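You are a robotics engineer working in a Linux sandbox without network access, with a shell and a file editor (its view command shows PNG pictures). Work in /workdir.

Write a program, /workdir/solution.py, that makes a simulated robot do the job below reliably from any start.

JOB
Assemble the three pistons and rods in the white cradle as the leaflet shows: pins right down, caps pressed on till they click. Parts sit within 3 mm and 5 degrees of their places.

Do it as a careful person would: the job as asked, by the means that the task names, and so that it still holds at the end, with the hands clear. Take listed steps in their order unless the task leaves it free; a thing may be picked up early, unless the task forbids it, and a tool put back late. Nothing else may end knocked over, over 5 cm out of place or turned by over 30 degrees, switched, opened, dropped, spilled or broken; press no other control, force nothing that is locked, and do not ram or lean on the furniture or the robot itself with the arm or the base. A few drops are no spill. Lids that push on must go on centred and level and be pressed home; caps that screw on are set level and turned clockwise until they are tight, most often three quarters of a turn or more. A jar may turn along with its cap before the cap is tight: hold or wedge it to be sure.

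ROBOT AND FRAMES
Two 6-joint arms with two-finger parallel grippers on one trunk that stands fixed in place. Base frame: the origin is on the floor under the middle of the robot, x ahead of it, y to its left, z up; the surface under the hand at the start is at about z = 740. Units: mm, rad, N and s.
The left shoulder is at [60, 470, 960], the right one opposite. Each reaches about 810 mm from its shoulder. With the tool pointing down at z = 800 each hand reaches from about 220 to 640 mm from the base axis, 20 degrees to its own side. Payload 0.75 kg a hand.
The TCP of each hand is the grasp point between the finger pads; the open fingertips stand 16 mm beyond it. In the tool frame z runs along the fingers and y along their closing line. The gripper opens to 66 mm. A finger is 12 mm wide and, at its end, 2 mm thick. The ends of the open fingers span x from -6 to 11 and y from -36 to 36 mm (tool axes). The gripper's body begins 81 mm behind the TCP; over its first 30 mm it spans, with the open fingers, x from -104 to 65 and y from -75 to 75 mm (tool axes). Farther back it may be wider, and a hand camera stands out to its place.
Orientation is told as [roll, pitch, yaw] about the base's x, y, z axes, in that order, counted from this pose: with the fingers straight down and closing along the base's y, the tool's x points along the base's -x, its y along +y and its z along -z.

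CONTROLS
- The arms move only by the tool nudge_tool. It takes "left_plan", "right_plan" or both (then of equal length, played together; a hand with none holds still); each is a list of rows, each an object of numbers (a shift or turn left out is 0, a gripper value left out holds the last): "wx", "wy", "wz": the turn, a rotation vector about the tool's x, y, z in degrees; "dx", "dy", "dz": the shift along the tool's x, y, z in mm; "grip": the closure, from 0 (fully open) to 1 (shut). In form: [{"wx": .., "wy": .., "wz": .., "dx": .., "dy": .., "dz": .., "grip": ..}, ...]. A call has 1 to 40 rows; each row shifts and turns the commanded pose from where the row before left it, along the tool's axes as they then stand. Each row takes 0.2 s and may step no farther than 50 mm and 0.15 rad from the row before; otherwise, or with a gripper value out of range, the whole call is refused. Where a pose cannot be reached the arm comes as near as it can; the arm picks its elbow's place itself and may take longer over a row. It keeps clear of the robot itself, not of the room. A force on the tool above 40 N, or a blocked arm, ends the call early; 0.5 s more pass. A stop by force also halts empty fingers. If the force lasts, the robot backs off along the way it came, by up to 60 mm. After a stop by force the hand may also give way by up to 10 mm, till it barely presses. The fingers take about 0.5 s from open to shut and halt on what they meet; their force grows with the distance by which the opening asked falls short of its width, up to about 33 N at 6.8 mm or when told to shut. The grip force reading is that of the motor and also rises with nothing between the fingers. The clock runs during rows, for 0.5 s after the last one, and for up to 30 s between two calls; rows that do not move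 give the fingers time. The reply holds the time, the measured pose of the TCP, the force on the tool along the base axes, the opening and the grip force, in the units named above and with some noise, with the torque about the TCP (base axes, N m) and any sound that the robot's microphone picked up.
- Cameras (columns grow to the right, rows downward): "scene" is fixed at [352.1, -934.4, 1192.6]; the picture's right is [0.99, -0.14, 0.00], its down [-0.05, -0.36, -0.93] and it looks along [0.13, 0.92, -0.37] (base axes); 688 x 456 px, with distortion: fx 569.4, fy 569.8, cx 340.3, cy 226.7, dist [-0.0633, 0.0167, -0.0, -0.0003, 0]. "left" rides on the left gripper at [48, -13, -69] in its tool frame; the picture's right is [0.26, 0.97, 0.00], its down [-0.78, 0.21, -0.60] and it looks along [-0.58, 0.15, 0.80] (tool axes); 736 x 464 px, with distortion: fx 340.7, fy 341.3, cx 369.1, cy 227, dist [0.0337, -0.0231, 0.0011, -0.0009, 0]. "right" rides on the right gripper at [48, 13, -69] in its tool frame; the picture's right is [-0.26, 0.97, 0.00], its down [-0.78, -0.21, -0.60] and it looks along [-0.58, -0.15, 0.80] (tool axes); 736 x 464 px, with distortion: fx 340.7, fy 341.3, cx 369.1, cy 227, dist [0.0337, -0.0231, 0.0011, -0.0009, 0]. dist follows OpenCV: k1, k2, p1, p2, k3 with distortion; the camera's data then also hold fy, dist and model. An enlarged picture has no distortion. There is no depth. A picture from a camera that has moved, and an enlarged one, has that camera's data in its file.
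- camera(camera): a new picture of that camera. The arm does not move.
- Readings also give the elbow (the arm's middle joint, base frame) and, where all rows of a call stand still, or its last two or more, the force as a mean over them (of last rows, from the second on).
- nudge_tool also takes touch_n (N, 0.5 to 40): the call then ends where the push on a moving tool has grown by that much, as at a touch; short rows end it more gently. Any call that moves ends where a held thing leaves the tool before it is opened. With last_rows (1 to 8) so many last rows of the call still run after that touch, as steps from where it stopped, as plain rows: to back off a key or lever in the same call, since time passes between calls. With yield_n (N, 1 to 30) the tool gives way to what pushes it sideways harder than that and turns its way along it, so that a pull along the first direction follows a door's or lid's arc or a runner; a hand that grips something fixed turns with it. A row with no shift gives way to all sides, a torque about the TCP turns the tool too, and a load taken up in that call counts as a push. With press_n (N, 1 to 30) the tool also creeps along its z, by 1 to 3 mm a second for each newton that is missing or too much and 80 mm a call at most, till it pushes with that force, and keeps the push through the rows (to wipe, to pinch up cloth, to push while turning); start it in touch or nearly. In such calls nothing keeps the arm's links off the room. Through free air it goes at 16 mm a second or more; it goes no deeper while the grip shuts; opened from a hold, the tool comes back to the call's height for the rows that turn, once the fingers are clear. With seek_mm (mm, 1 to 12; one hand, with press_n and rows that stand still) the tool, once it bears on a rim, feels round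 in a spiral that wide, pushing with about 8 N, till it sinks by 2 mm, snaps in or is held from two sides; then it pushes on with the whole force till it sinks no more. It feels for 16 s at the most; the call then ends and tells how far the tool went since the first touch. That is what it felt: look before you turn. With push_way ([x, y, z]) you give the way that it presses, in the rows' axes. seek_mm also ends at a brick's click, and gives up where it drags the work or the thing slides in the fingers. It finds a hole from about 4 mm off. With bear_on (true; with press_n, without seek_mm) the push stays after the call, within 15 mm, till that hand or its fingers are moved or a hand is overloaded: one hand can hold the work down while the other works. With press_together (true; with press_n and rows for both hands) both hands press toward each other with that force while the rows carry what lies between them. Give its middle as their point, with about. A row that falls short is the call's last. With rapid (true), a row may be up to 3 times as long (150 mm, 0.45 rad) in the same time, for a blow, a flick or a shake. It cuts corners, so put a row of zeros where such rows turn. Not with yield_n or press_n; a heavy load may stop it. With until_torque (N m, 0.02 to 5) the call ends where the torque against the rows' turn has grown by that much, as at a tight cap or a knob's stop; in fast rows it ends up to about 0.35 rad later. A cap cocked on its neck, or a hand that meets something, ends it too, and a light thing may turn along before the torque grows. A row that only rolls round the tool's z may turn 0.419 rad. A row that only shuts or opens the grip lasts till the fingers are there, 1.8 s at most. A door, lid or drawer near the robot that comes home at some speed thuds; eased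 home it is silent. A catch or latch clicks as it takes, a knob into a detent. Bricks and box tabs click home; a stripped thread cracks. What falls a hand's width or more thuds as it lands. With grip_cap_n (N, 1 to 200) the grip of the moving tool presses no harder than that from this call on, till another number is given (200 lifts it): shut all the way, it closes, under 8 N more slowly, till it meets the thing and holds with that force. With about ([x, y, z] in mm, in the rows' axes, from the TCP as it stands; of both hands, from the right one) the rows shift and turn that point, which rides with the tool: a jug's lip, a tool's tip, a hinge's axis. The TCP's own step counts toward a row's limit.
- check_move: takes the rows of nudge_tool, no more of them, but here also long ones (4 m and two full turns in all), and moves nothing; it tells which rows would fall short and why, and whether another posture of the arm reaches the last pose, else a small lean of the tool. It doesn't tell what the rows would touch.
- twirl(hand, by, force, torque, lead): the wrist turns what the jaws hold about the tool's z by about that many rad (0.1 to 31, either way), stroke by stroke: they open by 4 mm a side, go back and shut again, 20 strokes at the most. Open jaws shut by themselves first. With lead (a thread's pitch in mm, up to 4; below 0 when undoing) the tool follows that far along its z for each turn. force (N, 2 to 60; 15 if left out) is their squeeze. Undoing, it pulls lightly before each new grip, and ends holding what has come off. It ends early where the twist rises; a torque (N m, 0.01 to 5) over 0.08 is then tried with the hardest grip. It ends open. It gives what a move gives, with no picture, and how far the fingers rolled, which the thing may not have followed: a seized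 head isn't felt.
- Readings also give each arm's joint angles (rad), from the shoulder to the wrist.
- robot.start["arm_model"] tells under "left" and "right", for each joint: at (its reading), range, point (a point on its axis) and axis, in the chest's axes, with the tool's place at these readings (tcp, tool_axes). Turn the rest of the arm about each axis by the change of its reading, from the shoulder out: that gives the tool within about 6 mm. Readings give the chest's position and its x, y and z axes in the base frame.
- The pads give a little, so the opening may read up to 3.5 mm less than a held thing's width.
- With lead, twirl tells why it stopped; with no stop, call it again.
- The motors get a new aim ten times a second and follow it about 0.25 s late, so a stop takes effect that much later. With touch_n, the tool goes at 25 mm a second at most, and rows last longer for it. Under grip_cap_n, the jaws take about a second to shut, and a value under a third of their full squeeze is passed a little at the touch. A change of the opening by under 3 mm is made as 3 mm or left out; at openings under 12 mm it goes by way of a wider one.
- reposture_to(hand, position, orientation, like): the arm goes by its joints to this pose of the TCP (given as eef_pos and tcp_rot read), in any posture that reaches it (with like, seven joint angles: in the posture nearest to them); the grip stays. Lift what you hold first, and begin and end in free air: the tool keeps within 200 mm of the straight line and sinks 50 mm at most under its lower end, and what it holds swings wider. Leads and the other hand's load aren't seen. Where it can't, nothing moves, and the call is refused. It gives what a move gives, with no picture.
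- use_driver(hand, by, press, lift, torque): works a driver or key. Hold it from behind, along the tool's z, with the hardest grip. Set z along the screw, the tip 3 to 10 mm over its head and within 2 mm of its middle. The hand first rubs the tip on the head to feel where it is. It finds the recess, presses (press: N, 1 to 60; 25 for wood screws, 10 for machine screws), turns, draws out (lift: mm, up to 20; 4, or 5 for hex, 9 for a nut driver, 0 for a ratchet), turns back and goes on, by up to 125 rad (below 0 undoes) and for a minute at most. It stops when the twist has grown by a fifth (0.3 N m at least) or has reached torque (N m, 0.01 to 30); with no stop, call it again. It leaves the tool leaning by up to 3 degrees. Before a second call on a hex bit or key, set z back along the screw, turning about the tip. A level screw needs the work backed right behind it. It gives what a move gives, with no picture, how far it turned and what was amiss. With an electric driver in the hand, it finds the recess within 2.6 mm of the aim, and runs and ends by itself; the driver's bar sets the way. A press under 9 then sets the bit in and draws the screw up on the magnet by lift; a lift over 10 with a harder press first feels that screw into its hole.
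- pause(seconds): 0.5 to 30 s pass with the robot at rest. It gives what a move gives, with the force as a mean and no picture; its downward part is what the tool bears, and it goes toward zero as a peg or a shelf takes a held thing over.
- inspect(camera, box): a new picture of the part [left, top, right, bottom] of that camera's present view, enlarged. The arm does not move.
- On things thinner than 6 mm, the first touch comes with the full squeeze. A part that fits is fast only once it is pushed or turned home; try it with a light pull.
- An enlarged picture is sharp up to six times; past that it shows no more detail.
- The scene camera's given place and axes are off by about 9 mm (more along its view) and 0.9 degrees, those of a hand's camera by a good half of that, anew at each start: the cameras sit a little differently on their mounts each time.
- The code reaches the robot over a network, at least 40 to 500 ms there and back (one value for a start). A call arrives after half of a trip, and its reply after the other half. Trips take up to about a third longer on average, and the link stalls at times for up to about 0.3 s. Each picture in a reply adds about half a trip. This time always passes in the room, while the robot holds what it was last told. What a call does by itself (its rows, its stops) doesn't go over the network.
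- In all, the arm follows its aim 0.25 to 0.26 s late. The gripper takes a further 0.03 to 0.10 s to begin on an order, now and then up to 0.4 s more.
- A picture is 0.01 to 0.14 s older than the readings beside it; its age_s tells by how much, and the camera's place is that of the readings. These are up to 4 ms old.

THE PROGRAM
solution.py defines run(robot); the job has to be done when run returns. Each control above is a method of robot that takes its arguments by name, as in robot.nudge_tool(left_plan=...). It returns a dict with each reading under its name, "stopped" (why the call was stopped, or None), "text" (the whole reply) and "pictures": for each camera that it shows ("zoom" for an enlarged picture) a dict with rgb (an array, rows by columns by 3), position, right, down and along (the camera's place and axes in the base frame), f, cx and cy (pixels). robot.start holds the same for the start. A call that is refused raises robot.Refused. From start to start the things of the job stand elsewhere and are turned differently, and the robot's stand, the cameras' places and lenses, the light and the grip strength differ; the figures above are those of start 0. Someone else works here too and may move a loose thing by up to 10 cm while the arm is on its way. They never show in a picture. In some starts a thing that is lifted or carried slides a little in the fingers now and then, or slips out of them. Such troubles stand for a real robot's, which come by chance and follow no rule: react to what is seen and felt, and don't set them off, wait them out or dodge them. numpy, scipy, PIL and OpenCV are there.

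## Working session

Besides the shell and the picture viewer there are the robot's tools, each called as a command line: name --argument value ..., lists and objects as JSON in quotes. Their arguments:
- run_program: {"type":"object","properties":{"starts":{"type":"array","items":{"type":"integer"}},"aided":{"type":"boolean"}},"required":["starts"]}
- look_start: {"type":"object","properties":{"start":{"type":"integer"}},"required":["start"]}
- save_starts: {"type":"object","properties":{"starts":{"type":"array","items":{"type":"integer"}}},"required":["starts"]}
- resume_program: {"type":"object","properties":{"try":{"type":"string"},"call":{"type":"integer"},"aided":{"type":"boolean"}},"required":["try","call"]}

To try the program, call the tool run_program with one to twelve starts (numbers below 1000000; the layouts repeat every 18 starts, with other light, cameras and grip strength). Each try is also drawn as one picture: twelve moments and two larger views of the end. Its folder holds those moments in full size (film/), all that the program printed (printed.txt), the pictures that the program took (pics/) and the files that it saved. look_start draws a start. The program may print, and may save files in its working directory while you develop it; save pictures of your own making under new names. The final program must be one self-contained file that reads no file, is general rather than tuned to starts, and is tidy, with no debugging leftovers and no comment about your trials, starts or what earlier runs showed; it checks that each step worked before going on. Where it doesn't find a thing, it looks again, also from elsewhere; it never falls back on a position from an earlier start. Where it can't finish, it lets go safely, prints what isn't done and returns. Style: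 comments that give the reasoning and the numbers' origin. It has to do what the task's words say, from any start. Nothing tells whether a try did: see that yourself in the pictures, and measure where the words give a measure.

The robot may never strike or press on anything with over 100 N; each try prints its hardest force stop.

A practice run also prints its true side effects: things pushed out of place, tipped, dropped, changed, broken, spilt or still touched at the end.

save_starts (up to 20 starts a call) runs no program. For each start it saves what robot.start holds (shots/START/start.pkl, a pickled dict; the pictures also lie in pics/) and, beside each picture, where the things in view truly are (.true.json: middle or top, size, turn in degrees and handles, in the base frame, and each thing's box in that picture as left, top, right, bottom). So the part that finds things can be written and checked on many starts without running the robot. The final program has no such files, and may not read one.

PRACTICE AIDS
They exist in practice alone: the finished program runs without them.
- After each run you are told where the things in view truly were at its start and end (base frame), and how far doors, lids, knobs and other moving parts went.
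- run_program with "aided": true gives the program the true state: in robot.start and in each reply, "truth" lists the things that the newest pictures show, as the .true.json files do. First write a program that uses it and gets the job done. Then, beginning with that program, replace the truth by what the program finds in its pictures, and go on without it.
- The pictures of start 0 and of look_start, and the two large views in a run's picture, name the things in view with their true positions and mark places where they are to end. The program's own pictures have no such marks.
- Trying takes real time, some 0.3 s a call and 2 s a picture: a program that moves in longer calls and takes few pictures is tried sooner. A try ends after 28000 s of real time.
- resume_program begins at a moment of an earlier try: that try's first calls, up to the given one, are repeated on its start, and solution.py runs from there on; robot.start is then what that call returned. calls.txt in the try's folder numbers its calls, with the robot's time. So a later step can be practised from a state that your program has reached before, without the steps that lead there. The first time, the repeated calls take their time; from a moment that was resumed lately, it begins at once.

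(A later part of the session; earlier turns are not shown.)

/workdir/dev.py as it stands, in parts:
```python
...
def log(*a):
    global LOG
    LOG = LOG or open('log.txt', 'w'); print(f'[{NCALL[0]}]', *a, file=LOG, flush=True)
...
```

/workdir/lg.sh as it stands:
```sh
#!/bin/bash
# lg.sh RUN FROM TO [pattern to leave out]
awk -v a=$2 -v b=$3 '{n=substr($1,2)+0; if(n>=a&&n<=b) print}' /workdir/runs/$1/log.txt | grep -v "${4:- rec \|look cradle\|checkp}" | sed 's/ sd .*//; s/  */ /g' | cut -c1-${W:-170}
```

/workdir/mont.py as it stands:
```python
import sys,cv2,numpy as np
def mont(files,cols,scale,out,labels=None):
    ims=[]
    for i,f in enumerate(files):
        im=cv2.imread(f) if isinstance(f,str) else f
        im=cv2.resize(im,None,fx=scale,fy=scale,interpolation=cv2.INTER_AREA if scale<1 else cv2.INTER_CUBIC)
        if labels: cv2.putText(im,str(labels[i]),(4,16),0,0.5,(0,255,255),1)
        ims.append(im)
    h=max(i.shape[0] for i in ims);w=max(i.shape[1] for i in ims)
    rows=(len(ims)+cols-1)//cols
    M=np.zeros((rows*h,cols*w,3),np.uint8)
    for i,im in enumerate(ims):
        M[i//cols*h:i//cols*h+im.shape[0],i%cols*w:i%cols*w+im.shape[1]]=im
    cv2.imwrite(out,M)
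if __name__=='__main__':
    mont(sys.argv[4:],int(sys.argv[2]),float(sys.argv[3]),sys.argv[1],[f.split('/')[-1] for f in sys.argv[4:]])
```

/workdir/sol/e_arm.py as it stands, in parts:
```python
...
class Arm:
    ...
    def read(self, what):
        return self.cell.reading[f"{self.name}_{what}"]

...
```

run_program --starts '[106,117,111,109,102,113]'

```text
start 106: the program ran to its end; ended at 1370 s after 911 calls; force stops 0; side effects: none; picture: runs/045_start106/film.png
truly, at the start (base frame, mm): piston middle [618.0, 361.0, 779.0], turned -90.0 degrees; connecting rod middle [669.0, -225.0, 748.0], turned -82.0 degrees; gudgeon pin middle [485.0, 298.0, 763.0], turned -90.0 degrees; piston middle [619.0, 271.0, 779.0], turned -90.0 degrees; connecting rod middle [593.0, -321.0, 748.0], turned -90.0 degrees; gudgeon pin middle [485.0, 250.0, 763.0], turned -90.0 degrees; piston middle [620.0, 181.0, 779.0], turned -90.0 degrees; connecting rod middle [637.0, -424.0, 748.0], turned -95.0 degrees; gudgeon pin middle [486.0, 202.0, 763.0], turned -90.0 degrees; big-end cap middle [343.0, -103.0, 748.0], turned -122.0 degrees; big-end cap middle [402.0, -197.0, 748.0], turned -113.0 degrees; big-end cap middle [477.0, -424.0, 748.0], turned -107.0 degrees
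truly, at the end (base frame, mm): piston middle [643.0, -117.0, 779.0], turned -90.0 degrees; connecting rod middle [581.0, 60.0, 778.0], turned -89.0 degrees; gudgeon pin middle [639.0, -28.0, 780.0], turned -165.0 degrees; piston middle [642.0, 61.0, 779.0], turned -90.0 degrees; connecting rod middle [582.0, -118.0, 778.0], turned -90.0 degrees; gudgeon pin middle [639.0, -117.0, 780.0], turned -78.0 degrees; piston middle [642.0, -28.0, 779.0], turned -90.0 degrees; connecting rod middle [581.0, -29.0, 778.0], turned -89.0 degrees; gudgeon pin middle [638.0, 61.0, 780.0], turned -116.0 degrees; big-end cap middle [522.0, 60.0, 779.0], turned -89.0 degrees; big-end cap middle [523.0, -118.0, 779.0], turned -90.0 degrees; big-end cap middle [522.0, -29.0, 779.0], turned -89.0 degrees
DONE
[911] 1490 79 ['179 the held thing left the tool; the comman']

start 117: the program ran to its end; ended at 1047 s after 801 calls; force stops 0; side effects: none; picture: runs/045_start117/film.png
truly, at the start (base frame, mm): piston middle [566.0, 402.0, 779.0], turned -84.0 degrees; connecting rod middle [662.0, -183.0, 748.0], turned -69.0 degrees; gudgeon pin middle [440.0, 325.0, 763.0], turned -84.0 degrees; piston middle [576.0, 312.0, 779.0], turned -84.0 degrees; connecting rod middle [655.0, -287.0, 748.0], turned -82.0 degrees; gudgeon pin middle [445.0, 277.0, 763.0], turned -84.0 degrees; piston middle [586.0, 223.0, 779.0], turned -84.0 degrees; connecting rod middle [619.0, -420.0, 748.0], turned -85.0 degrees; gudgeon pin middle [451.0, 230.0, 763.0], turned -84.0 degrees; big-end cap middle [543.0, -232.0, 748.0], turned -85.0 degrees; big-end cap middle [414.0, -194.0, 748.0], turned -111.0 degrees; big-end cap middle [466.0, -374.0, 748.0], turned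 -117.0 degrees
truly, at the end (base frame, mm): piston middle [641.0, -73.0, 779.0], turned -84.0 degrees; connecting rod middle [560.0, 98.0, 778.0], turned -84.0 degrees; gudgeon pin middle [627.0, 15.0, 780.0], turned 14.0 degrees; piston middle [621.0, 105.0, 779.0], turned -84.0 degrees; connecting rod middle [580.0, -79.0, 778.0], turned -84.0 degrees; gudgeon pin middle [637.0, -73.0, 780.0], turned 180.0 degrees; piston middle [631.0, 16.0, 779.0], turned -84.0 degrees; connecting rod middle [570.0, 10.0, 779.0], turned -85.0 degrees; gudgeon pin middle [617.0, 105.0, 780.0], turned 19.0 degrees; big-end cap middle [522.0, -85.0, 779.0], turned -84.0 degrees; big-end cap middle [502.0, 92.0, 779.0], turned -84.0 degrees; big-end cap middle [511.0, 4.0, 779.0], turned -85.0 degrees
DONE
[801] 1233 33 []

start 111: the program ran to its end; ended at 1487 s after 988 calls; force stops 0; side effects: none; picture: runs/045_start111/film.png
truly, at the start (base frame, mm): piston middle [580.0, 373.0, 779.0], turned -86.0 degrees; connecting rod middle [625.0, -225.0, 748.0], turned -91.0 degrees; gudgeon pin middle [452.0, 301.0, 763.0], turned -86.0 degrees; piston middle [587.0, 283.0, 779.0], turned -86.0 degrees; connecting rod middle [678.0, -309.0, 748.0], turned -85.0 degrees; gudgeon pin middle [455.0, 253.0, 763.0], turned -86.0 degrees; piston middle [594.0, 193.0, 779.0], turned -86.0 degrees; connecting rod middle [671.0, -435.0, 748.0], turned -83.0 degrees; gudgeon pin middle [459.0, 205.0, 763.0], turned -86.0 degrees; big-end cap middle [474.0, -212.0, 748.0], turned -97.0 degrees; big-end cap middle [411.0, -297.0, 748.0], turned -93.0 degrees; big-end cap middle [531.0, -323.0, 748.0], turned -67.0 degrees
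truly, at the end (base frame, mm): piston middle [638.0, -104.0, 779.0], turned -86.0 degrees; connecting rod middle [564.0, 70.0, 778.0], turned -85.0 degrees; gudgeon pin middle [626.0, -15.0, 780.0], turned -158.0 degrees; piston middle [624.0, 76.0, 779.0], turned -86.0 degrees; connecting rod middle [578.0, -108.0, 778.0], turned -86.0 degrees; gudgeon pin middle [635.0, -105.0, 780.0], turned 163.0 degrees; piston middle [630.0, -15.0, 779.0], turned -85.0 degrees; connecting rod middle [569.0, -19.0, 778.0], turned -86.0 degrees; gudgeon pin middle [621.0, 76.0, 780.0], turned -118.0 degrees; big-end cap middle [505.0, 65.0, 779.0], turned -85.0 degrees; big-end cap middle [519.0, -113.0, 779.0], turned -86.0 degrees; big-end cap middle [345.0, -238.0, 768.0], turned 124.0 degrees
FAILED gave up on a cap: no hand can take the cap where it lies
[988] 1817 295 ['293 the rod is not where it was', '790 the fingers did not close on the cap as ', '794 the cap is not where it was', '822 the fingers did not close on the cap as ', '853 the cap is not where it was', '881 no hand can take the cap where it lies', '883 no hand can take the cap where it lies', '885 no hand can take the cap where it lies', '913 no hand can take the cap where it lies', '915 no hand can take the cap where it lies', '917 no hand can take the cap where it lies', '919 no hand can take the cap where it lies', '921 no hand can take the cap where it lies', '949 no hand can take the cap where it lies', '951 no hand can take the cap where it lies', '953 no hand can take the cap where it lies', '981 no hand can take the cap where it lies', '983 no hand can take the cap where it lies', '985 no hand can take the cap where it lies', '987 no hand can take the cap where it lies']

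start 109: the program ran to its end; ended at 1230 s after 890 calls; force stops 0; side effects: none; picture: runs/045_start109/film.png
truly, at the start (base frame, mm): piston middle [609.0, 351.0, 779.0], turned -89.0 degrees; connecting rod middle [646.0, -235.0, 748.0], turned -85.0 degrees; gudgeon pin middle [476.0, 286.0, 763.0], turned -89.0 degrees; piston middle [611.0, 261.0, 779.0], turned -89.0 degrees; connecting rod middle [598.0, -333.0, 748.0], turned -97.0 degrees; gudgeon pin middle [477.0, 238.0, 763.0], turned -89.0 degrees; piston middle [613.0, 171.0, 779.0], turned -89.0 degrees; connecting rod middle [584.0, -414.0, 748.0], turned -89.0 degrees; gudgeon pin middle [479.0, 190.0, 763.0], turned -89.0 degrees; big-end cap middle [453.0, -233.0, 748.0], turned -110.0 degrees; big-end cap middle [529.0, -244.0, 748.0], turned -100.0 degrees; big-end cap middle [374.0, -412.0, 748.0], turned -72.0 degrees
truly, at the end (base frame, mm): piston middle [642.0, -128.0, 779.0], turned -89.0 degrees; connecting rod middle [576.0, 49.0, 778.0], turned -88.0 degrees; gudgeon pin middle [636.0, -37.0, 780.0], turned 148.0 degrees; piston middle [637.0, 51.0, 779.0], turned -89.0 degrees; connecting rod middle [581.0, -129.0, 778.0], turned -89.0 degrees; gudgeon pin middle [638.0, -129.0, 780.0], turned 169.0 degrees; piston middle [640.0, -38.0, 779.0], turned -89.0 degrees; connecting rod middle [579.0, -39.0, 778.0], turned -88.0 degrees; gudgeon pin middle [634.0, 51.0, 780.0], turned -156.0 degrees; big-end cap middle [517.0, 48.0, 779.0], turned -88.0 degrees; big-end cap middle [522.0, -130.0, 779.0], turned -89.0 degrees; big-end cap middle [519.0, -41.0, 779.0], turned -88.0 degrees
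DONE
[890] 1370 47 ['157 the piston sits too badly in the fingers']

start 102: the program ran to its end; ended at 1145 s after 810 calls; force stops 0; side effects: none; picture: runs/045_start102/film.png
truly, at the start (base frame, mm): piston middle [585.0, 408.0, 779.0], turned -85.0 degrees; connecting rod middle [662.0, -160.0, 748.0], turned -82.0 degrees; gudgeon pin middle [456.0, 335.0, 763.0], turned -85.0 degrees; piston middle [592.0, 318.0, 779.0], turned -85.0 degrees; connecting rod middle [684.0, -265.0, 748.0], turned -108.0 degrees; gudgeon pin middle [461.0, 287.0, 763.0], turned -85.0 degrees; piston middle [600.0, 228.0, 779.0], turned -85.0 degrees; connecting rod middle [645.0, -391.0, 748.0], turned -105.0 degrees; gudgeon pin middle [465.0, 239.0, 763.0], turned -85.0 degrees; big-end cap middle [553.0, -198.0, 748.0], turned -68.0 degrees; big-end cap middle [474.0, -303.0, 748.0], turned -76.0 degrees; big-end cap middle [523.0, -298.0, 748.0], turned -91.0 degrees
truly, at the end (base frame, mm): piston middle [647.0, -68.0, 779.0], turned -85.0 degrees; connecting rod middle [571.0, 105.0, 778.0], turned -85.0 degrees; gudgeon pin middle [635.0, 20.0, 780.0], turned -166.0 degrees; piston middle [631.0, 110.0, 779.0], turned -85.0 degrees; connecting rod middle [586.0, -73.0, 778.0], turned -85.0 degrees; gudgeon pin middle [643.0, -68.0, 780.0], turned 170.0 degrees; piston middle [639.0, 20.0, 779.0], turned -85.0 degrees; connecting rod middle [578.0, 16.0, 778.0], turned -86.0 degrees; gudgeon pin middle [628.0, 110.0, 780.0], turned 20.0 degrees; big-end cap middle [512.0, 99.0, 779.0], turned -85.0 degrees; big-end cap middle [519.0, 12.0, 779.0], turned -86.0 degrees; big-end cap middle [527.0, -78.0, 779.0], turned -85.0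 degrees
DONE
[810] 1274 37 []

start 113: the program ran to its end; ended at 1100 s after 879 calls; force stops 0; side effects: none; picture: runs/045_start113/film.png
truly, at the start (base frame, mm): piston middle [596.0, 361.0, 779.0], turned -88.0 degrees; connecting rod middle [596.0, -248.0, 748.0], turned -83.0 degrees; gudgeon pin middle [464.0, 294.0, 763.0], turned -88.0 degrees; piston middle [599.0, 271.0, 779.0], turned -88.0 degrees; connecting rod middle [643.0, -334.0, 748.0], turned -85.0 degrees; gudgeon pin middle [466.0, 246.0, 763.0], turned -88.0 degrees; piston middle [603.0, 182.0, 779.0], turned -88.0 degrees; connecting rod middle [664.0, -430.0, 748.0], turned -81.0 degrees; gudgeon pin middle [468.0, 198.0, 763.0], turned -88.0 degrees; big-end cap middle [392.0, -117.0, 748.0], turned -100.0 degrees; big-end cap middle [524.0, -364.0, 748.0], turned -89.0 degrees; big-end cap middle [393.0, -335.0, 748.0], turned -73.0 degrees
truly, at the end (base frame, mm): piston middle [635.0, -116.0, 779.0], turned -88.0 degrees; connecting rod middle [568.0, 60.0, 778.0], turned -87.0 degrees; gudgeon pin middle [628.0, -29.0, 780.0], turned 170.0 degrees; piston middle [628.0, 63.0, 779.0], turned -88.0 degrees; connecting rod middle [574.0, -119.0, 778.0], turned -88.0 degrees; gudgeon pin middle [632.0, -117.0, 780.0], turned -79.0 degrees; piston middle [632.0, -28.0, 779.0], turned -88.0 degrees; connecting rod middle [571.0, -30.0, 779.0], turned -89.0 degrees; gudgeon pin middle [625.0, 63.0, 780.0], turned -129.0 degrees; big-end cap middle [509.0, 57.0, 779.0], turned -87.0 degrees; big-end cap middle [512.0, -31.0, 779.0], turned -89.0 degrees; big-end cap middle [515.0, -121.0, 779.0], turned -88.0 degrees
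DONE
[879] 1269 48 []
```

```bash
cd /workdir; W=190 ./lg.sh 045_start111 778 886 " rec \|look cradle\|checkp\|hunt" | head -70; ls runs/045_start111 | grep "^o078\|^o079\|^o081"
```

```text
[779] creep [ 0.95 1.79 -2.21] 0 [ 0.12 6.06 -7.37] 3 [-0.71 1.32 -1.81] [ 16. -0. -17. -3. 0. 12.]
[780] creep [-0. 1.98 -2.63] 0 [-1.15 5.1 -7.46] 3 [-2.2 2.7 -4.53] [ 19. 4. -15. -7. -2. 18.]
[781] creep [-0. 1.83 -3.28] 0 [-3.07 3.42 -7.25] 5 [-4.49 3.42 -7.6 ] [ 21. 8. -12. -8. -3. 19.]
[782] creep [-3.39 1.63 -4.21] 0 [-5.2 1. -7.24] 4 [-10.58 3.28 -11.8 ] [ 21. 9. 1. -12. -1. 23.]
[783] creep [-0. 0.99 -0. ] 0 [ 2.91 -6.55 2.9 ] -11 [-4.96 -5.28 -1.66] [ 3. -9. -4. -7. 2. 16.]
[784] creep [ 0.79 -4.95 0. ] 0 [1.82 1.92 4.61] -3 [-2.96 -1.79 0.05] [ 1. -10. -8. -0. 2. -0.]
[785] creep [1.58 0.97 3.23] 0 [3.58 1.97 4.98] -1 [ 0.33 -1.24 3.65] [ 11. -13. -17. -3. 5. 11.]
[786] creep [2.78 0.69 3.49] 0 [1.75 0.31 2.39] -2 [ 0.89 -1.65 4.55] [ 9. -14. -18. -2. 5. 10.]
[787] creep [ 1.24 -0. 0. ] 0 [ 1.04 -0.07 1.9 ] -2 [ 1.34 -1.82 4.05] [ 9. -11. -20. -2. 5. 9.]
[788] creep [ 0.69 -0. 0. ] 0 [ 0.94 -0.07 1.9 ] -2 [ 1.93 -1.79 4.05] [ 9. -10. -23. -2. 6. 10.]
[788] at grasp [ 0.94 -0.07 1.9 ] [ 1.36 0.45 1.52 0.14 0.3 -0.17]
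[789] shut 0.0 [-0.52 1.54 0.85 0.01 0.18 -0.22]
[790] TROUBLE the fingers did not close on the cap as they should
[790] sits cap 0 [ -4.17 -295.8 -30.61 0.43 0.17 18.61]
[790] plan cap 0 0.66 right x -6 z 2 lean 0 roll 0 [-209. -0. 8.3] [0. 0. 0.]
[792] look cap share 0.00 shown 358 [ 540.5 -324.7 746.2] [ 0.4 0.1 22.2] moved [ 0.3 -0.12 0.03 0. 0. 0.02]
[792] look cap share 0.05 shown 397 [ 524.4 -320.1 740.2] [-20.1 -15.1 12.1] moved [-12.88 10.27 -6.06 -21.74 -13.25 -12.62]
[792] look cap share 0.04 shown 357 [ 531.2 -325.2 742. ] [12.5 2.1 -2.2] moved [ -8.5 2.98 -4.14 12.32 -0.74 -24.59]
[792] look cap share 0.01 shown 328 [ 550. -307. 751.6] [12.5 22.9 24.8] moved [15.77 12.75 5.39 11.4 22.97 -0.03]
[792] look cap share 0.02 shown 328 [ 520.9 -311. 738.8] [ -0.1 -12.3 22.3] moved [-12.69 19.93 -7.5 -0.57 -12.36 0.06]
[792] look cap share 0.00 shown 334 [ 539.1 -328. 747.4] [ 1.7 -11.8 9.7] moved [ -2.21 -2.59 1.26 0.01 -12.04 -12.24]
[792] look cap share 0.00 shown 361 [ 525.2 -310.8 739.4] [ 23.9 -11.3 19.6] moved [ -8.6 18.56 -6.88 23.17 -11.72 -0.21]
[794] found cap [ 509.7 -365.2 758.2] [-77.1 -82.6 78.9] True False
[794] TROUBLE the cap is not where it was
[794] sits cap 0 [ -37.21 -334.31 -18.49 -7.03 -88.07 4.13]
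[794] plan cap 0 0.33 right x -4 z -1 lean-125 roll 0 [-272.5 -208.3 8.3] [ -0. 0. -45.]
[797] look cap share 0.70 shown 351 [ 509. -364.9 761.3] [115.8 -85.2 66.3] moved [ 3.05 -0.03 -0.74 0.39 -0.44 2.8 ]
[799] creep [ 0. -0. -2.93] 0 [ 1.71 -0.77 -5.29] -1 [-0.01 -0.13 -0.19] [ 2. -5. -13. -6. 6. 11.]
[800] creep [ 0.93 -0.93 -2.78] 0 [ 0.9 -0.23 -2.91] -1 [ 0.33 -0.28 -0.59] [ 2. -4. -15. -7. 6. 12.]
[801] creep [ 0. -0. -2.87] 0 [0.06 0.17 0.95] -1 [-0.33 0.37 0.4 ] [ 4. -8. -12. 3. 7. 3.]
[801] at grasp [0.06 0.17 0.95] [-0.57 0.19 0.77 0.39 -0.05 0.15]
[802] shut 54.8 [0.03 0.53 1.38 0.35 0.26 0.08]
[804] look cap share 0.67 shown 346 [ 512.1 -369. 799.6] [111.8 -85.5 70.6] moved [ 1.29 0.28 0.7 0.19 -0.2 -0.32]
[804] hold [ 3.6 -0.3 -13.4] [ -0.3 -54.8 0.6]
[807] look cap share 0.44 shown 346 [ 350.2 -252.7 769.4] [-179.4 -0.3 -42.4] moved [-0.51 -0.03 0.12 0.3 0.17 0.91]
[807] look cap share 0.48 shown 347 [ 350. -252.5 769.5] [-179.4 -0.8 -43.6] moved [-0.77 -0. 0.04 0.24 0.62 2.13]
[807] look cap share 0.56 shown 315 [ 348.3 -252.9 769.6] [-178. -1.7 -53.3] moved [-1.77 1.41 -0.1 1.46 1.76 11.84]
[807] look cap share 0.57 shown 314 [ 349. -250.4 769.5] [179.6 -2.2 -30.6] moved [ -2.92 -0.92 0.03 -0.53 2.03 -10.84]
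[807] look cap share 0.54 shown 310 [ 348. -252.5 769.7] [-178. -2.2 -64.4] moved [-2.28 1.28 -0.25 1.21 2.51 22.9 ]
[807] look cap share 0.43 shown 247 [ 350. -252.6 770.3] [-179.1 -5. -43.7] moved [-0.73 0. -0.8 0.43 4.86 2.23]
[807] look cap share 0.42 shown 311 [ 349.3 -252.3 769.9] [-178.6 -2.7 -52.3] moved [-1.46 0.28 -0.37 0.84 2.75 10.75]
[807] hold [ 6.7 2. -13.2] [ 0.2 -56.9 11. ]
[809] creep [ 0. 0. -2.95] 0 [ 0.33 1.84 -3.94] 0 [ 0.52 0.62 -1.04] [ 4. -13. -9. 7. -2. -1.]
[810] creep [ 0.66 1.5 -2.75] 0 [-0.92 1.12 -1.23] 7 [-0.2 1.67 -1.08] [ 16. -12. -12. 11. -2. 2.]
[811] creep [-0. 0.9 -0.86] 0 [-0.82 -0.44 0.29] 6 [-0.42 1.01 -0.42] [ 14. -14. -10. 11. -1. -0.]
[811] lowered [ 0.32 -0.82 0.9 0.05 0.47 0.35]
[814] look cap share 0.43 shown 373 [ 349.6 -252.1 747.5] [179.8 -0.8 -41.7] moved [ 2.03 0.49 1.09 -0.27 0.77 0.44]
[814] look cap share 0.61 shown 356 [ 350.1 -252.5 746.6] [179.9 2. -54.4] moved [ 2.61 0.44 2. 0.07 -2.07 13.12]
[814] look cap share 0.54 shown 355 [ 349.7 -252.1 746.4] [-179.9 2.1 -58.8] moved [ 2.11 0.43 2.12 0.4 -2.08 17.57]
[814] look cap share 0.53 shown 352 [ 348.9 -253.3 747.8] [-177.7 -2.8 -66. ] moved [ 2.3 1.78 0.73 1.66 3.19 24.72]
[814] look cap share 0.45 shown 352 [ 350. -252.2 748. ] [179.3 -3.9 -53. ] moved [ 2.4 0.33 0.59 -1.09 3.75 11.75]
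[814] look cap share 0.60 shown 356 [ 350.1 -252.5 746.5] [179.9 2.3 -54.3] moved [ 2.63 0.44 2.05 0.13 -2.29 13.09]
[814] look cap share 0.59 shown 357 [ 349.8 -252.4 746.4] [-179.9 2.4 -59. ] moved [ 2.4 0.56 2.13 0.41 -2.37 17.79]
[814] sits cap 0 [-189.39 -211.67 -30.06 0.89 1.97 -57.97]
[814] plan cap 0 1.0 right x -7 z -2 lean150 roll 0 [-81. 0.7 36.4] [ 0. 0. -0.1]
[816] look cap share 0.68 shown 337 [ 350.4 -251.7 746.6] [-179.2 -2.7 -56. ] moved [-0.42 -0.69 0. 0.88 4.75 1.62]
[818] creep [-0. -0. -3.] 0 [-1.3 -1.38 -8.39] -9 [-1.62 0.78 -1.76] [ -2. 3. -15. 15. 8. -5.]
[819] creep [-0. 0. -2.99] 0 [-0.21 -0.72 -2.87] -7 [-0.47 0.24 0.77] [ -2. -5. -13. 11. 7. -2.]
[820] creep [-0. -0. -2.01] 0 [ 0.27 -0.71 -0.8 ] -5 [-0.19 -0.15 0.83] [ -1. -4. -13. 6. 8. 1.]
[820] at grasp [ 0.27 -0.71 -0.8 ] [-0.1 0. -1.09 0.72 -0.34 0.12]
[821] shut 16.6 [ 0.27 -0.2 -0. 0.6 -0.45 0.32]
[822] TROUBLE the fingers did not close on the cap as they should
[822] sits cap 0 [-189.03 -210.96 -30.05 -0.74 -2.82 -59.59]
[822] plan cap 0 0.98 right x -7 z 2 lean 30 roll 0 [-81. 0.7 36.4] [ 0. 0. -0.1]
[825] look cap share 0.04 shown 344 [ 349.7 -251. 745.5] [ 0.7 -4.2 -55.8] moved [-1.02 -0.15 -0.99 -0.06 -1.45 0.22]
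[825] look cap share 0.01 shown 350 [ 347.2 -247.6 734. ] [-22.4 -0.2 -44.8] moved [ -5.78 -0.45 -12.33 -22.84 0.34 11.52]
[825] look cap share 0.01 shown 358 [ 350.6 -246. 738.4] [-13.8 -11. -31.9] moved [ -4.97 3.26 -8.03 -11.43 -10.81 22.95]
[825] look cap share 0.08 shown 366 [ 364.4 -244.4 745.3] [-22.1 -3.1 -56.2] moved [ 1.72 15.75 -1.59 -22.91 -0.36 -0.29]
[825] look cap share 0.09 shown 329 [ 363.6 -244.5 742.8] [-21.6 10.3 -47.1] moved [ 1.21 14.93 -4.03 -22.78 11.23 11.17]
[825] look cap share 0.08 shown 345 [ 363.1 -244.4 742.3] [-22.1 7.9 -58. ] moved [ 0.85 14.62 -4.51 -22.69 10.83 -0.03]
o0792_look_0.jpg
o0792_lookb_0.jpg
o0792_lookc_0.jpg
o0792_lookd_0.jpg
o0792_looke_0.jpg
o0792_lookf_0.jpg
o0792_lookg_0.jpg
o0794_rec_cap_48_0.jpg
o0794_rec_cap_67_0.jpg
o0794_rec_cap_70_0.jpg
o0797_look_0.jpg
o0814_look_0.jpg
o0814_lookb_0.jpg
o0814_lookc_0.jpg
o0814_lookd_0.jpg
o0814_looke_0.jpg
o0814_lookf_0.jpg
o0814_lookg_0.jpg
o0816_look_0.jpg
```

```bash
cd /workdir && W=190 ./lg.sh 045_start111 772 779 " rec \|look cradle\|checkp\|hunt" | head -30; grep "rec cap" runs/045_start111/log.txt | awk '{n=substr($1,2)+0; if(n<100) print}' | sed 's/  */ /g' | sort -k1,1 -s | awk '$0~/merit 0.[4-9]/' | cut -c1-150; ls runs/045_start111 | grep "^o077\|rec_cap"|head -30
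```

```text
[775] look cap share 0.64 shown 972 [ 529.6 -119.2 776.7] [0.1 0. 3.6] moved [ 0.45 0.45 0.03 0.01 0. -0.02]
[775] look rod share 0.64 shown 1378 [ 529.2 -119.6 776.7] [0. 0. 3.2] moved [ 0.1 0.12 0.01 -0. 0. -0.11]
[775] look cap share 0.64 shown 972 [ 529.6 -119.2 776.7] [0.1 0. 3.6] moved [ 0.45 0.45 0.03 0.01 0. -0.02]
[775] look rod share 0.64 shown 1378 [ 529.2 -119.6 776.7] [0. 0. 3.2] moved [ 0.1 0.12 0.01 -0. 0. -0.11]
[775] look cap share 0.65 shown 971 [ 530.1 -118.8 776.6] [-0.1 -0.3 4.1] moved [ 0.96 0.75 -0.03 -0.15 -0.37 0.48]
[775] look rod share 0.64 shown 1402 [ 529.3 -119.5 776.7] [0. 0. 3.2] moved [ 0.18 0.12 0.01 -0. 0. -0.11]
[775] look cap share 0.55 shown 873 [ 532.1 -118.8 780.9] [ 0.6 -19.5 4.3] moved [ 2.96 0.65 4.21 0.69 -19.55 0.87]
[775] look rod share 0.62 shown 1372 [ 529.3 -119.6 776.7] [0. 0. 3.2] moved [ 0.17 0.11 0.02 -0. -0. -0.1 ]
[775] look cap share 0.50 shown 887 [ 531.1 -117.8 784.4] [ 8.8 -20.9 9.2] moved [ 2.04 1.74 7.77 9.65 -20.47 7.18]
[775] look rod share 0.61 shown 1422 [ 529.3 -119.5 776.7] [0.1 0. 3.2] moved [ 0.2 0.13 0.02 0. 0. -0.11]
[775] look cap share 0.60 shown 804 [ 530.3 -118.4 774.7] [ 0.5 1.5 10. ] moved [ 1.26 1.18 -2. 0.32 1.52 6.45]
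[775] look rod share 0.63 shown 1533 [ 529.3 -119.5 776.7] [0. 0. 3.2] moved [ 0.21 0.13 0.01 -0. 0.01 -0.11]
[775] look cap share 0.56 shown 939 [ 530.1 -118.6 776.4] [ 0.2 -0.3 24.9] moved [ 0.99 0.93 -0.23 0.14 -0.28 21.33]
[775] look rod share 0.61 shown 1409 [ 529.3 -119.6 776.7] [0.1 0. 3.2] moved [ 0.18 0.12 0.01 0.01 0. -0.11]
[775] look cap share 0.46 shown 898 [ 531.9 -118.2 782.4] [ 8.9 -22.6 2.9] moved [ 2.8 1.25 5.78 8.56 -22.63 1.08]
[775] look rod share 0.62 shown 1405 [ 529.3 -119.6 776.7] [0. 0. 3.2] moved [ 0.18 0.11 0.02 -0. -0. -0.11]
[775] sits cap -1 [0.37 0.39 0.03 0.01 0. 0.32]
[775] sits cap 0 [ -3.82 -296.96 -31.69 0.46 0.11 19.17]
[775] plan cap 0 0.83 right x -7 z 2 lean 20 roll 0 [-81. 0.7 36.4] [ 0. 0. -0.1]
[777] look cap share 0.80 shown 352 [ 540.2 -324.7 746.1] [ 0.4 0.1 22.2] moved [ 0.05 1.23 1.07 -0.02 0.06 -0.56]
[779] creep [ 0.95 1.79 -2.21] 0 [ 0.12 6.06 -7.37] 3 [-0.71 1.32 -1.81] [ 16. -0. -17. -3. 0. 12.]
[47] rec cap [ 470. -220. 755.] askew 0 share 0.83 shown 370 merit 0.83 [ 485.3 -219.3 745.6] [-0.2 -0.1 -7.7]
[47] rec cap [ 470. -220. 755.] askew 0 share 0.81 shown 371 merit 0.81 [ 485.1 -219.4 746.1] [-0.3 -0. -7.1]
[47] rec cap [ 470. -220. 755.] askew 0 share 0.60 shown 368 merit 0.60 [ 485. -219.3 746.3] [-0.1 0.1 6.1]
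[48] rec cap [ 409. -303. 755.] askew 0 share 0.81 shown 393 merit 0.81 [ 422.6 -303.7 747.3] [-0.2 -0.1 -3.9]
[48] rec cap [ 409. -303. 755.] askew 0 share 0.79 shown 391 merit 0.79 [ 422.6 -303.7 747.3] [-0.2 -0.1 -4. ]
[48] rec cap [ 409. -303. 755.] askew 0 share 0.57 shown 370 merit 0.57 [ 422.8 -303.8 746.6] [ -0. -0. -15.6]
[52] rec cap [ 528. -328. 755.] askew 0 share 0.73 shown 384 merit 0.73 [ 540.7 -325.9 745. ] [ 0.4 -0. 22.7]
[52] rec cap [ 528. -328. 755.] askew 0 share 0.74 shown 384 merit 0.74 [ 540.6 -325.9 745.1] [ 0.5 -0. 22.8]
[52] rec cap [ 528. -328. 755.] askew 0 share 0.55 shown 383 merit 0.55 [ 540.2 -325.5 746.8] [ 0.2 0.1 15. ]
o0047_rec_cap_60_0.jpg
o0047_rec_cap_80_0.jpg
o0047_rec_cap_83_0.jpg
o0048_rec_cap_56_0.jpg
o0048_rec_cap_78_0.jpg
o0048_rec_cap_80_0.jpg
o0052_rec_cap_55_0.jpg
o0052_rec_cap_72_0.jpg
o0052_rec_cap_73_0.jpg
o0775_look_0.jpg
o0775_look_1.jpg
o0775_look_2.jpg
o0775_lookb_0.jpg
o0775_lookb_1.jpg
o0775_lookb_2.jpg
o0775_lookc_0.jpg
o0775_lookc_1.jpg
o0775_lookc_2.jpg
o0775_lookd_0.jpg
o0775_lookd_1.jpg
o0775_lookd_2.jpg
o0775_looke_0.jpg
o0775_looke_1.jpg
o0775_looke_2.jpg
o0775_lookf_0.jpg
o0775_lookf_1.jpg
o0775_lookf_2.jpg
o0775_lookg_0.jpg
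o0775_lookg_1.jpg
o0775_lookg_2.jpg
```

```bash
cd /workdir && R=runs/045_start111; python3 mont.py m.png 3 0.7 $R/o0777_look_0.jpg $R/o0797_look_0.jpg $R/o0807_look_0.jpg $R/o0814_lookb_0.jpg $R/o0816_look_0.jpg $(ls $R/o088*_rec_cap* | sort -t_ -k5 | tail -1); W=190 ./lg.sh 045_start111 826 886 " rec \|look\|checkp\|hunt"
```

```text
[853] found cap [ 352.9 -250.7 761.9] [ 89.9 0.8 -56.3] True False
[853] TROUBLE the cap is not where it was
[853] sits cap 0 [-186.46 -210.14 -14.7 -80.67 47.28 -45.92]
[881] found cap [ 352.6 -250.8 761.5] [ 89.8 0.8 -56.2] True False
[881] TROUBLE no hand can take the cap where it lies
[881] sits cap 0 [-186.76 -210.22 -15.09 -80.73 47.23 -45.85]
[883] found cap [ 352.1 -252.3 762.5] [ 89.5 0.3 -56.3] True False
[883] TROUBLE no hand can take the cap where it lies
[883] sits cap 0 [-187.3 -211.68 -14.15 80.65 -46.23 -47.05]
[885] found cap [ 352.2 -252.1 762.4] [ 89.6 0.5 -56.4] True False
[885] TROUBLE no hand can take the cap where it lies
[885] sits cap 0 [-187.19 -211.46 -14.17 80.78 -46.19 -47.25]
```

View /workdir/m.png

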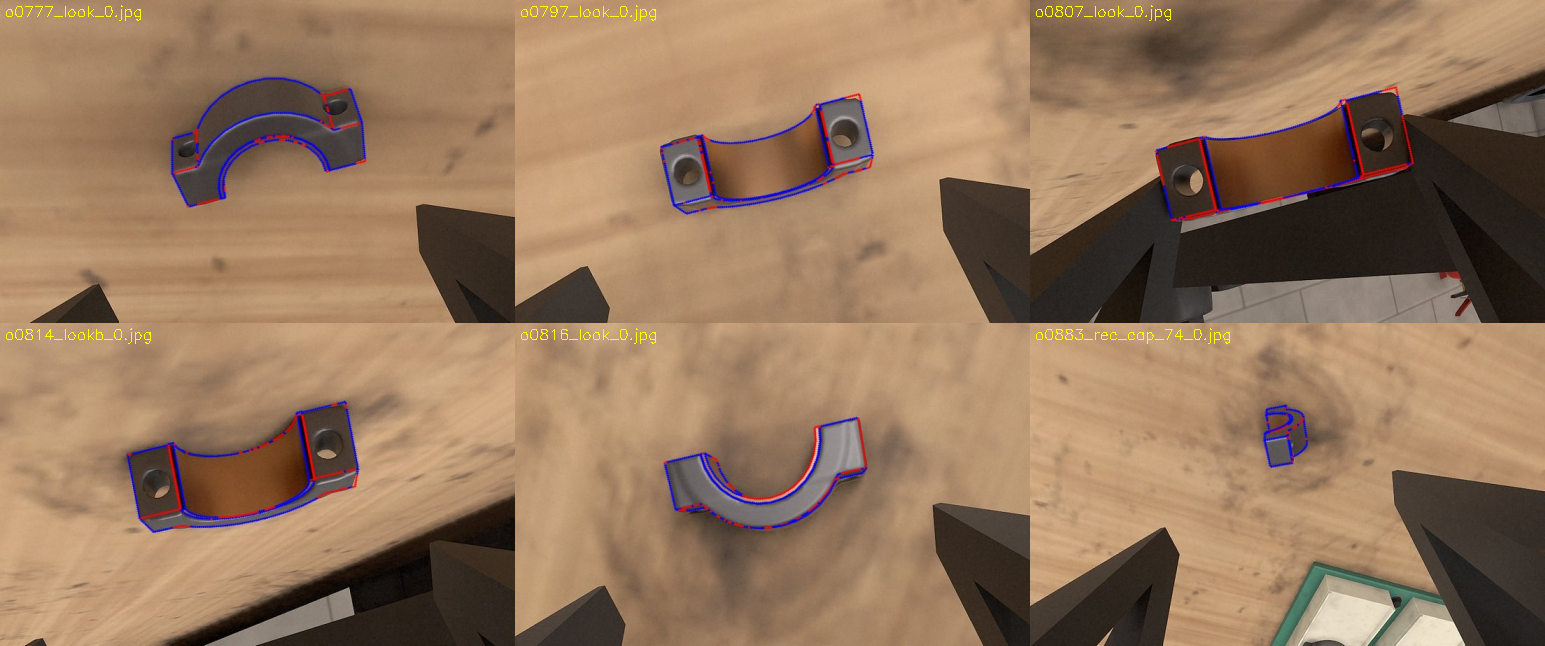

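```bash
cd /workdir && cat > grasps.py <<'E'
import re,glob,sys,numpy as np,collections
S=collections.defaultdict(list)
for f in sorted(sum((glob.glob(f'runs/{p}*/log.txt') for p in sys.argv[1:]),[])):
    L=open(f).read().split('\n')
    for i,l in enumerate(L):
        if '] plan ' in l:
            rows=[]
            for x in L[i+1:]:
                if 'at grasp' in x or 'TROUBLE' in x: break
                if 'creep' in x:
                    g=re.findall(r'\[([^\]]*)\]',x); rows.append(np.r_[np.array(g[2].split(),float),np.array(g[3].split(),float)])
            if rows:
                r=np.array(rows); S[l.split()[2]].append((np.hypot(*r[0,:2]),abs(r[0,1]),r[0,2],r[:,5].min(),len(r),np.linalg.norm(r[-1,:3])))
                if r[:,5].min()<-5: print(f[5:17],re.sub(' +',' ',l)[:70],r[0].round(1),r[:,5].min(),len(r))
np.set_printoptions(precision=1,suppress=True)
for k,v in S.items(): print(k,len(v),'\n',np.percentile(v,[1,10,50,90,99],axis=0).T)
E
python3 grasps.py 040 041 042 045
```

```text
040_start30/ [802] plan cap 0 0.97 left x -7 z -2 lean150 roll 0 [-82.3 0.5 36.4] [ [ 2.4  1.1 -8.2 -1.9  1.  -2.2] -10.64 9
042_start16/ [868] plan pin 0 0.52 right x -4 z 10 lean-60 roll 0 [-150.5 -0. 47.1] [ 2.4 -0.9 -6.2 -0.5  0.   0.2] -8.28 8
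042_start26/ [241] plan piston 1 0.31 left x 19 z 2 lean-152 roll -0 spun [-246.5 1 [ 2.1 -6.8 -4.   1.5 -1.8 -1.7] -7.4 4
045_start111 [775] plan cap 0 0.83 right x -7 z 2 lean 20 roll 0 [-81. 0.7 36.4] [  [ 0.1  6.1 -7.4 -0.7  1.3 -1.8] -11.8 10
piston 150 
 [[ 1.6  2.2  3.   4.2  5.2]
 [ 0.   0.1  1.1  2.3  4.1]
 [-8.1 -6.5 -4.1 -1.8 -0.5]
 [-4.3 -1.7 -0.6  0.4  0.9]
 [ 2.   2.   3.   5.   5. ]
 [ 0.3  0.5  0.9  1.4  2.7]]
rod 128 
 [[ 1.7  2.1  3.5  5.2  7.3]
 [ 0.1  0.3  1.3  2.9  4.9]
 [-8.6 -6.5 -4.1 -2.2 -0.6]
 [-2.4 -1.2 -0.3  0.4  1.5]
 [ 2.   2.   3.   5.   7.7]
 [ 0.3  0.5  0.9  1.3  1.7]]
pin 140 
 [[ 1.4  2.2  3.1  4.5  5.3]
 [ 0.   0.6  2.4  4.   5.2]
 [-8.2 -6.7 -4.5 -3.2 -2.1]
 [-3.2 -1.7 -0.4  0.2  0.9]
 [ 2.4  3.   3.   4.   6.6]
 [ 0.3  0.5  0.9  1.3  2.2]]
cap 86 
 [[  1.3   2.    3.5   4.7   6. ]
 [  0.1   0.2   1.4   3.5   4.8]
 [ -9.8  -7.7  -5.   -3.3  -2.5]
 [-10.8  -1.7  -0.4   0.4   0.7]
 [  2.    3.    3.    5.    9.2]
 [  0.2   0.5   1.    1.5   2.5]]
```

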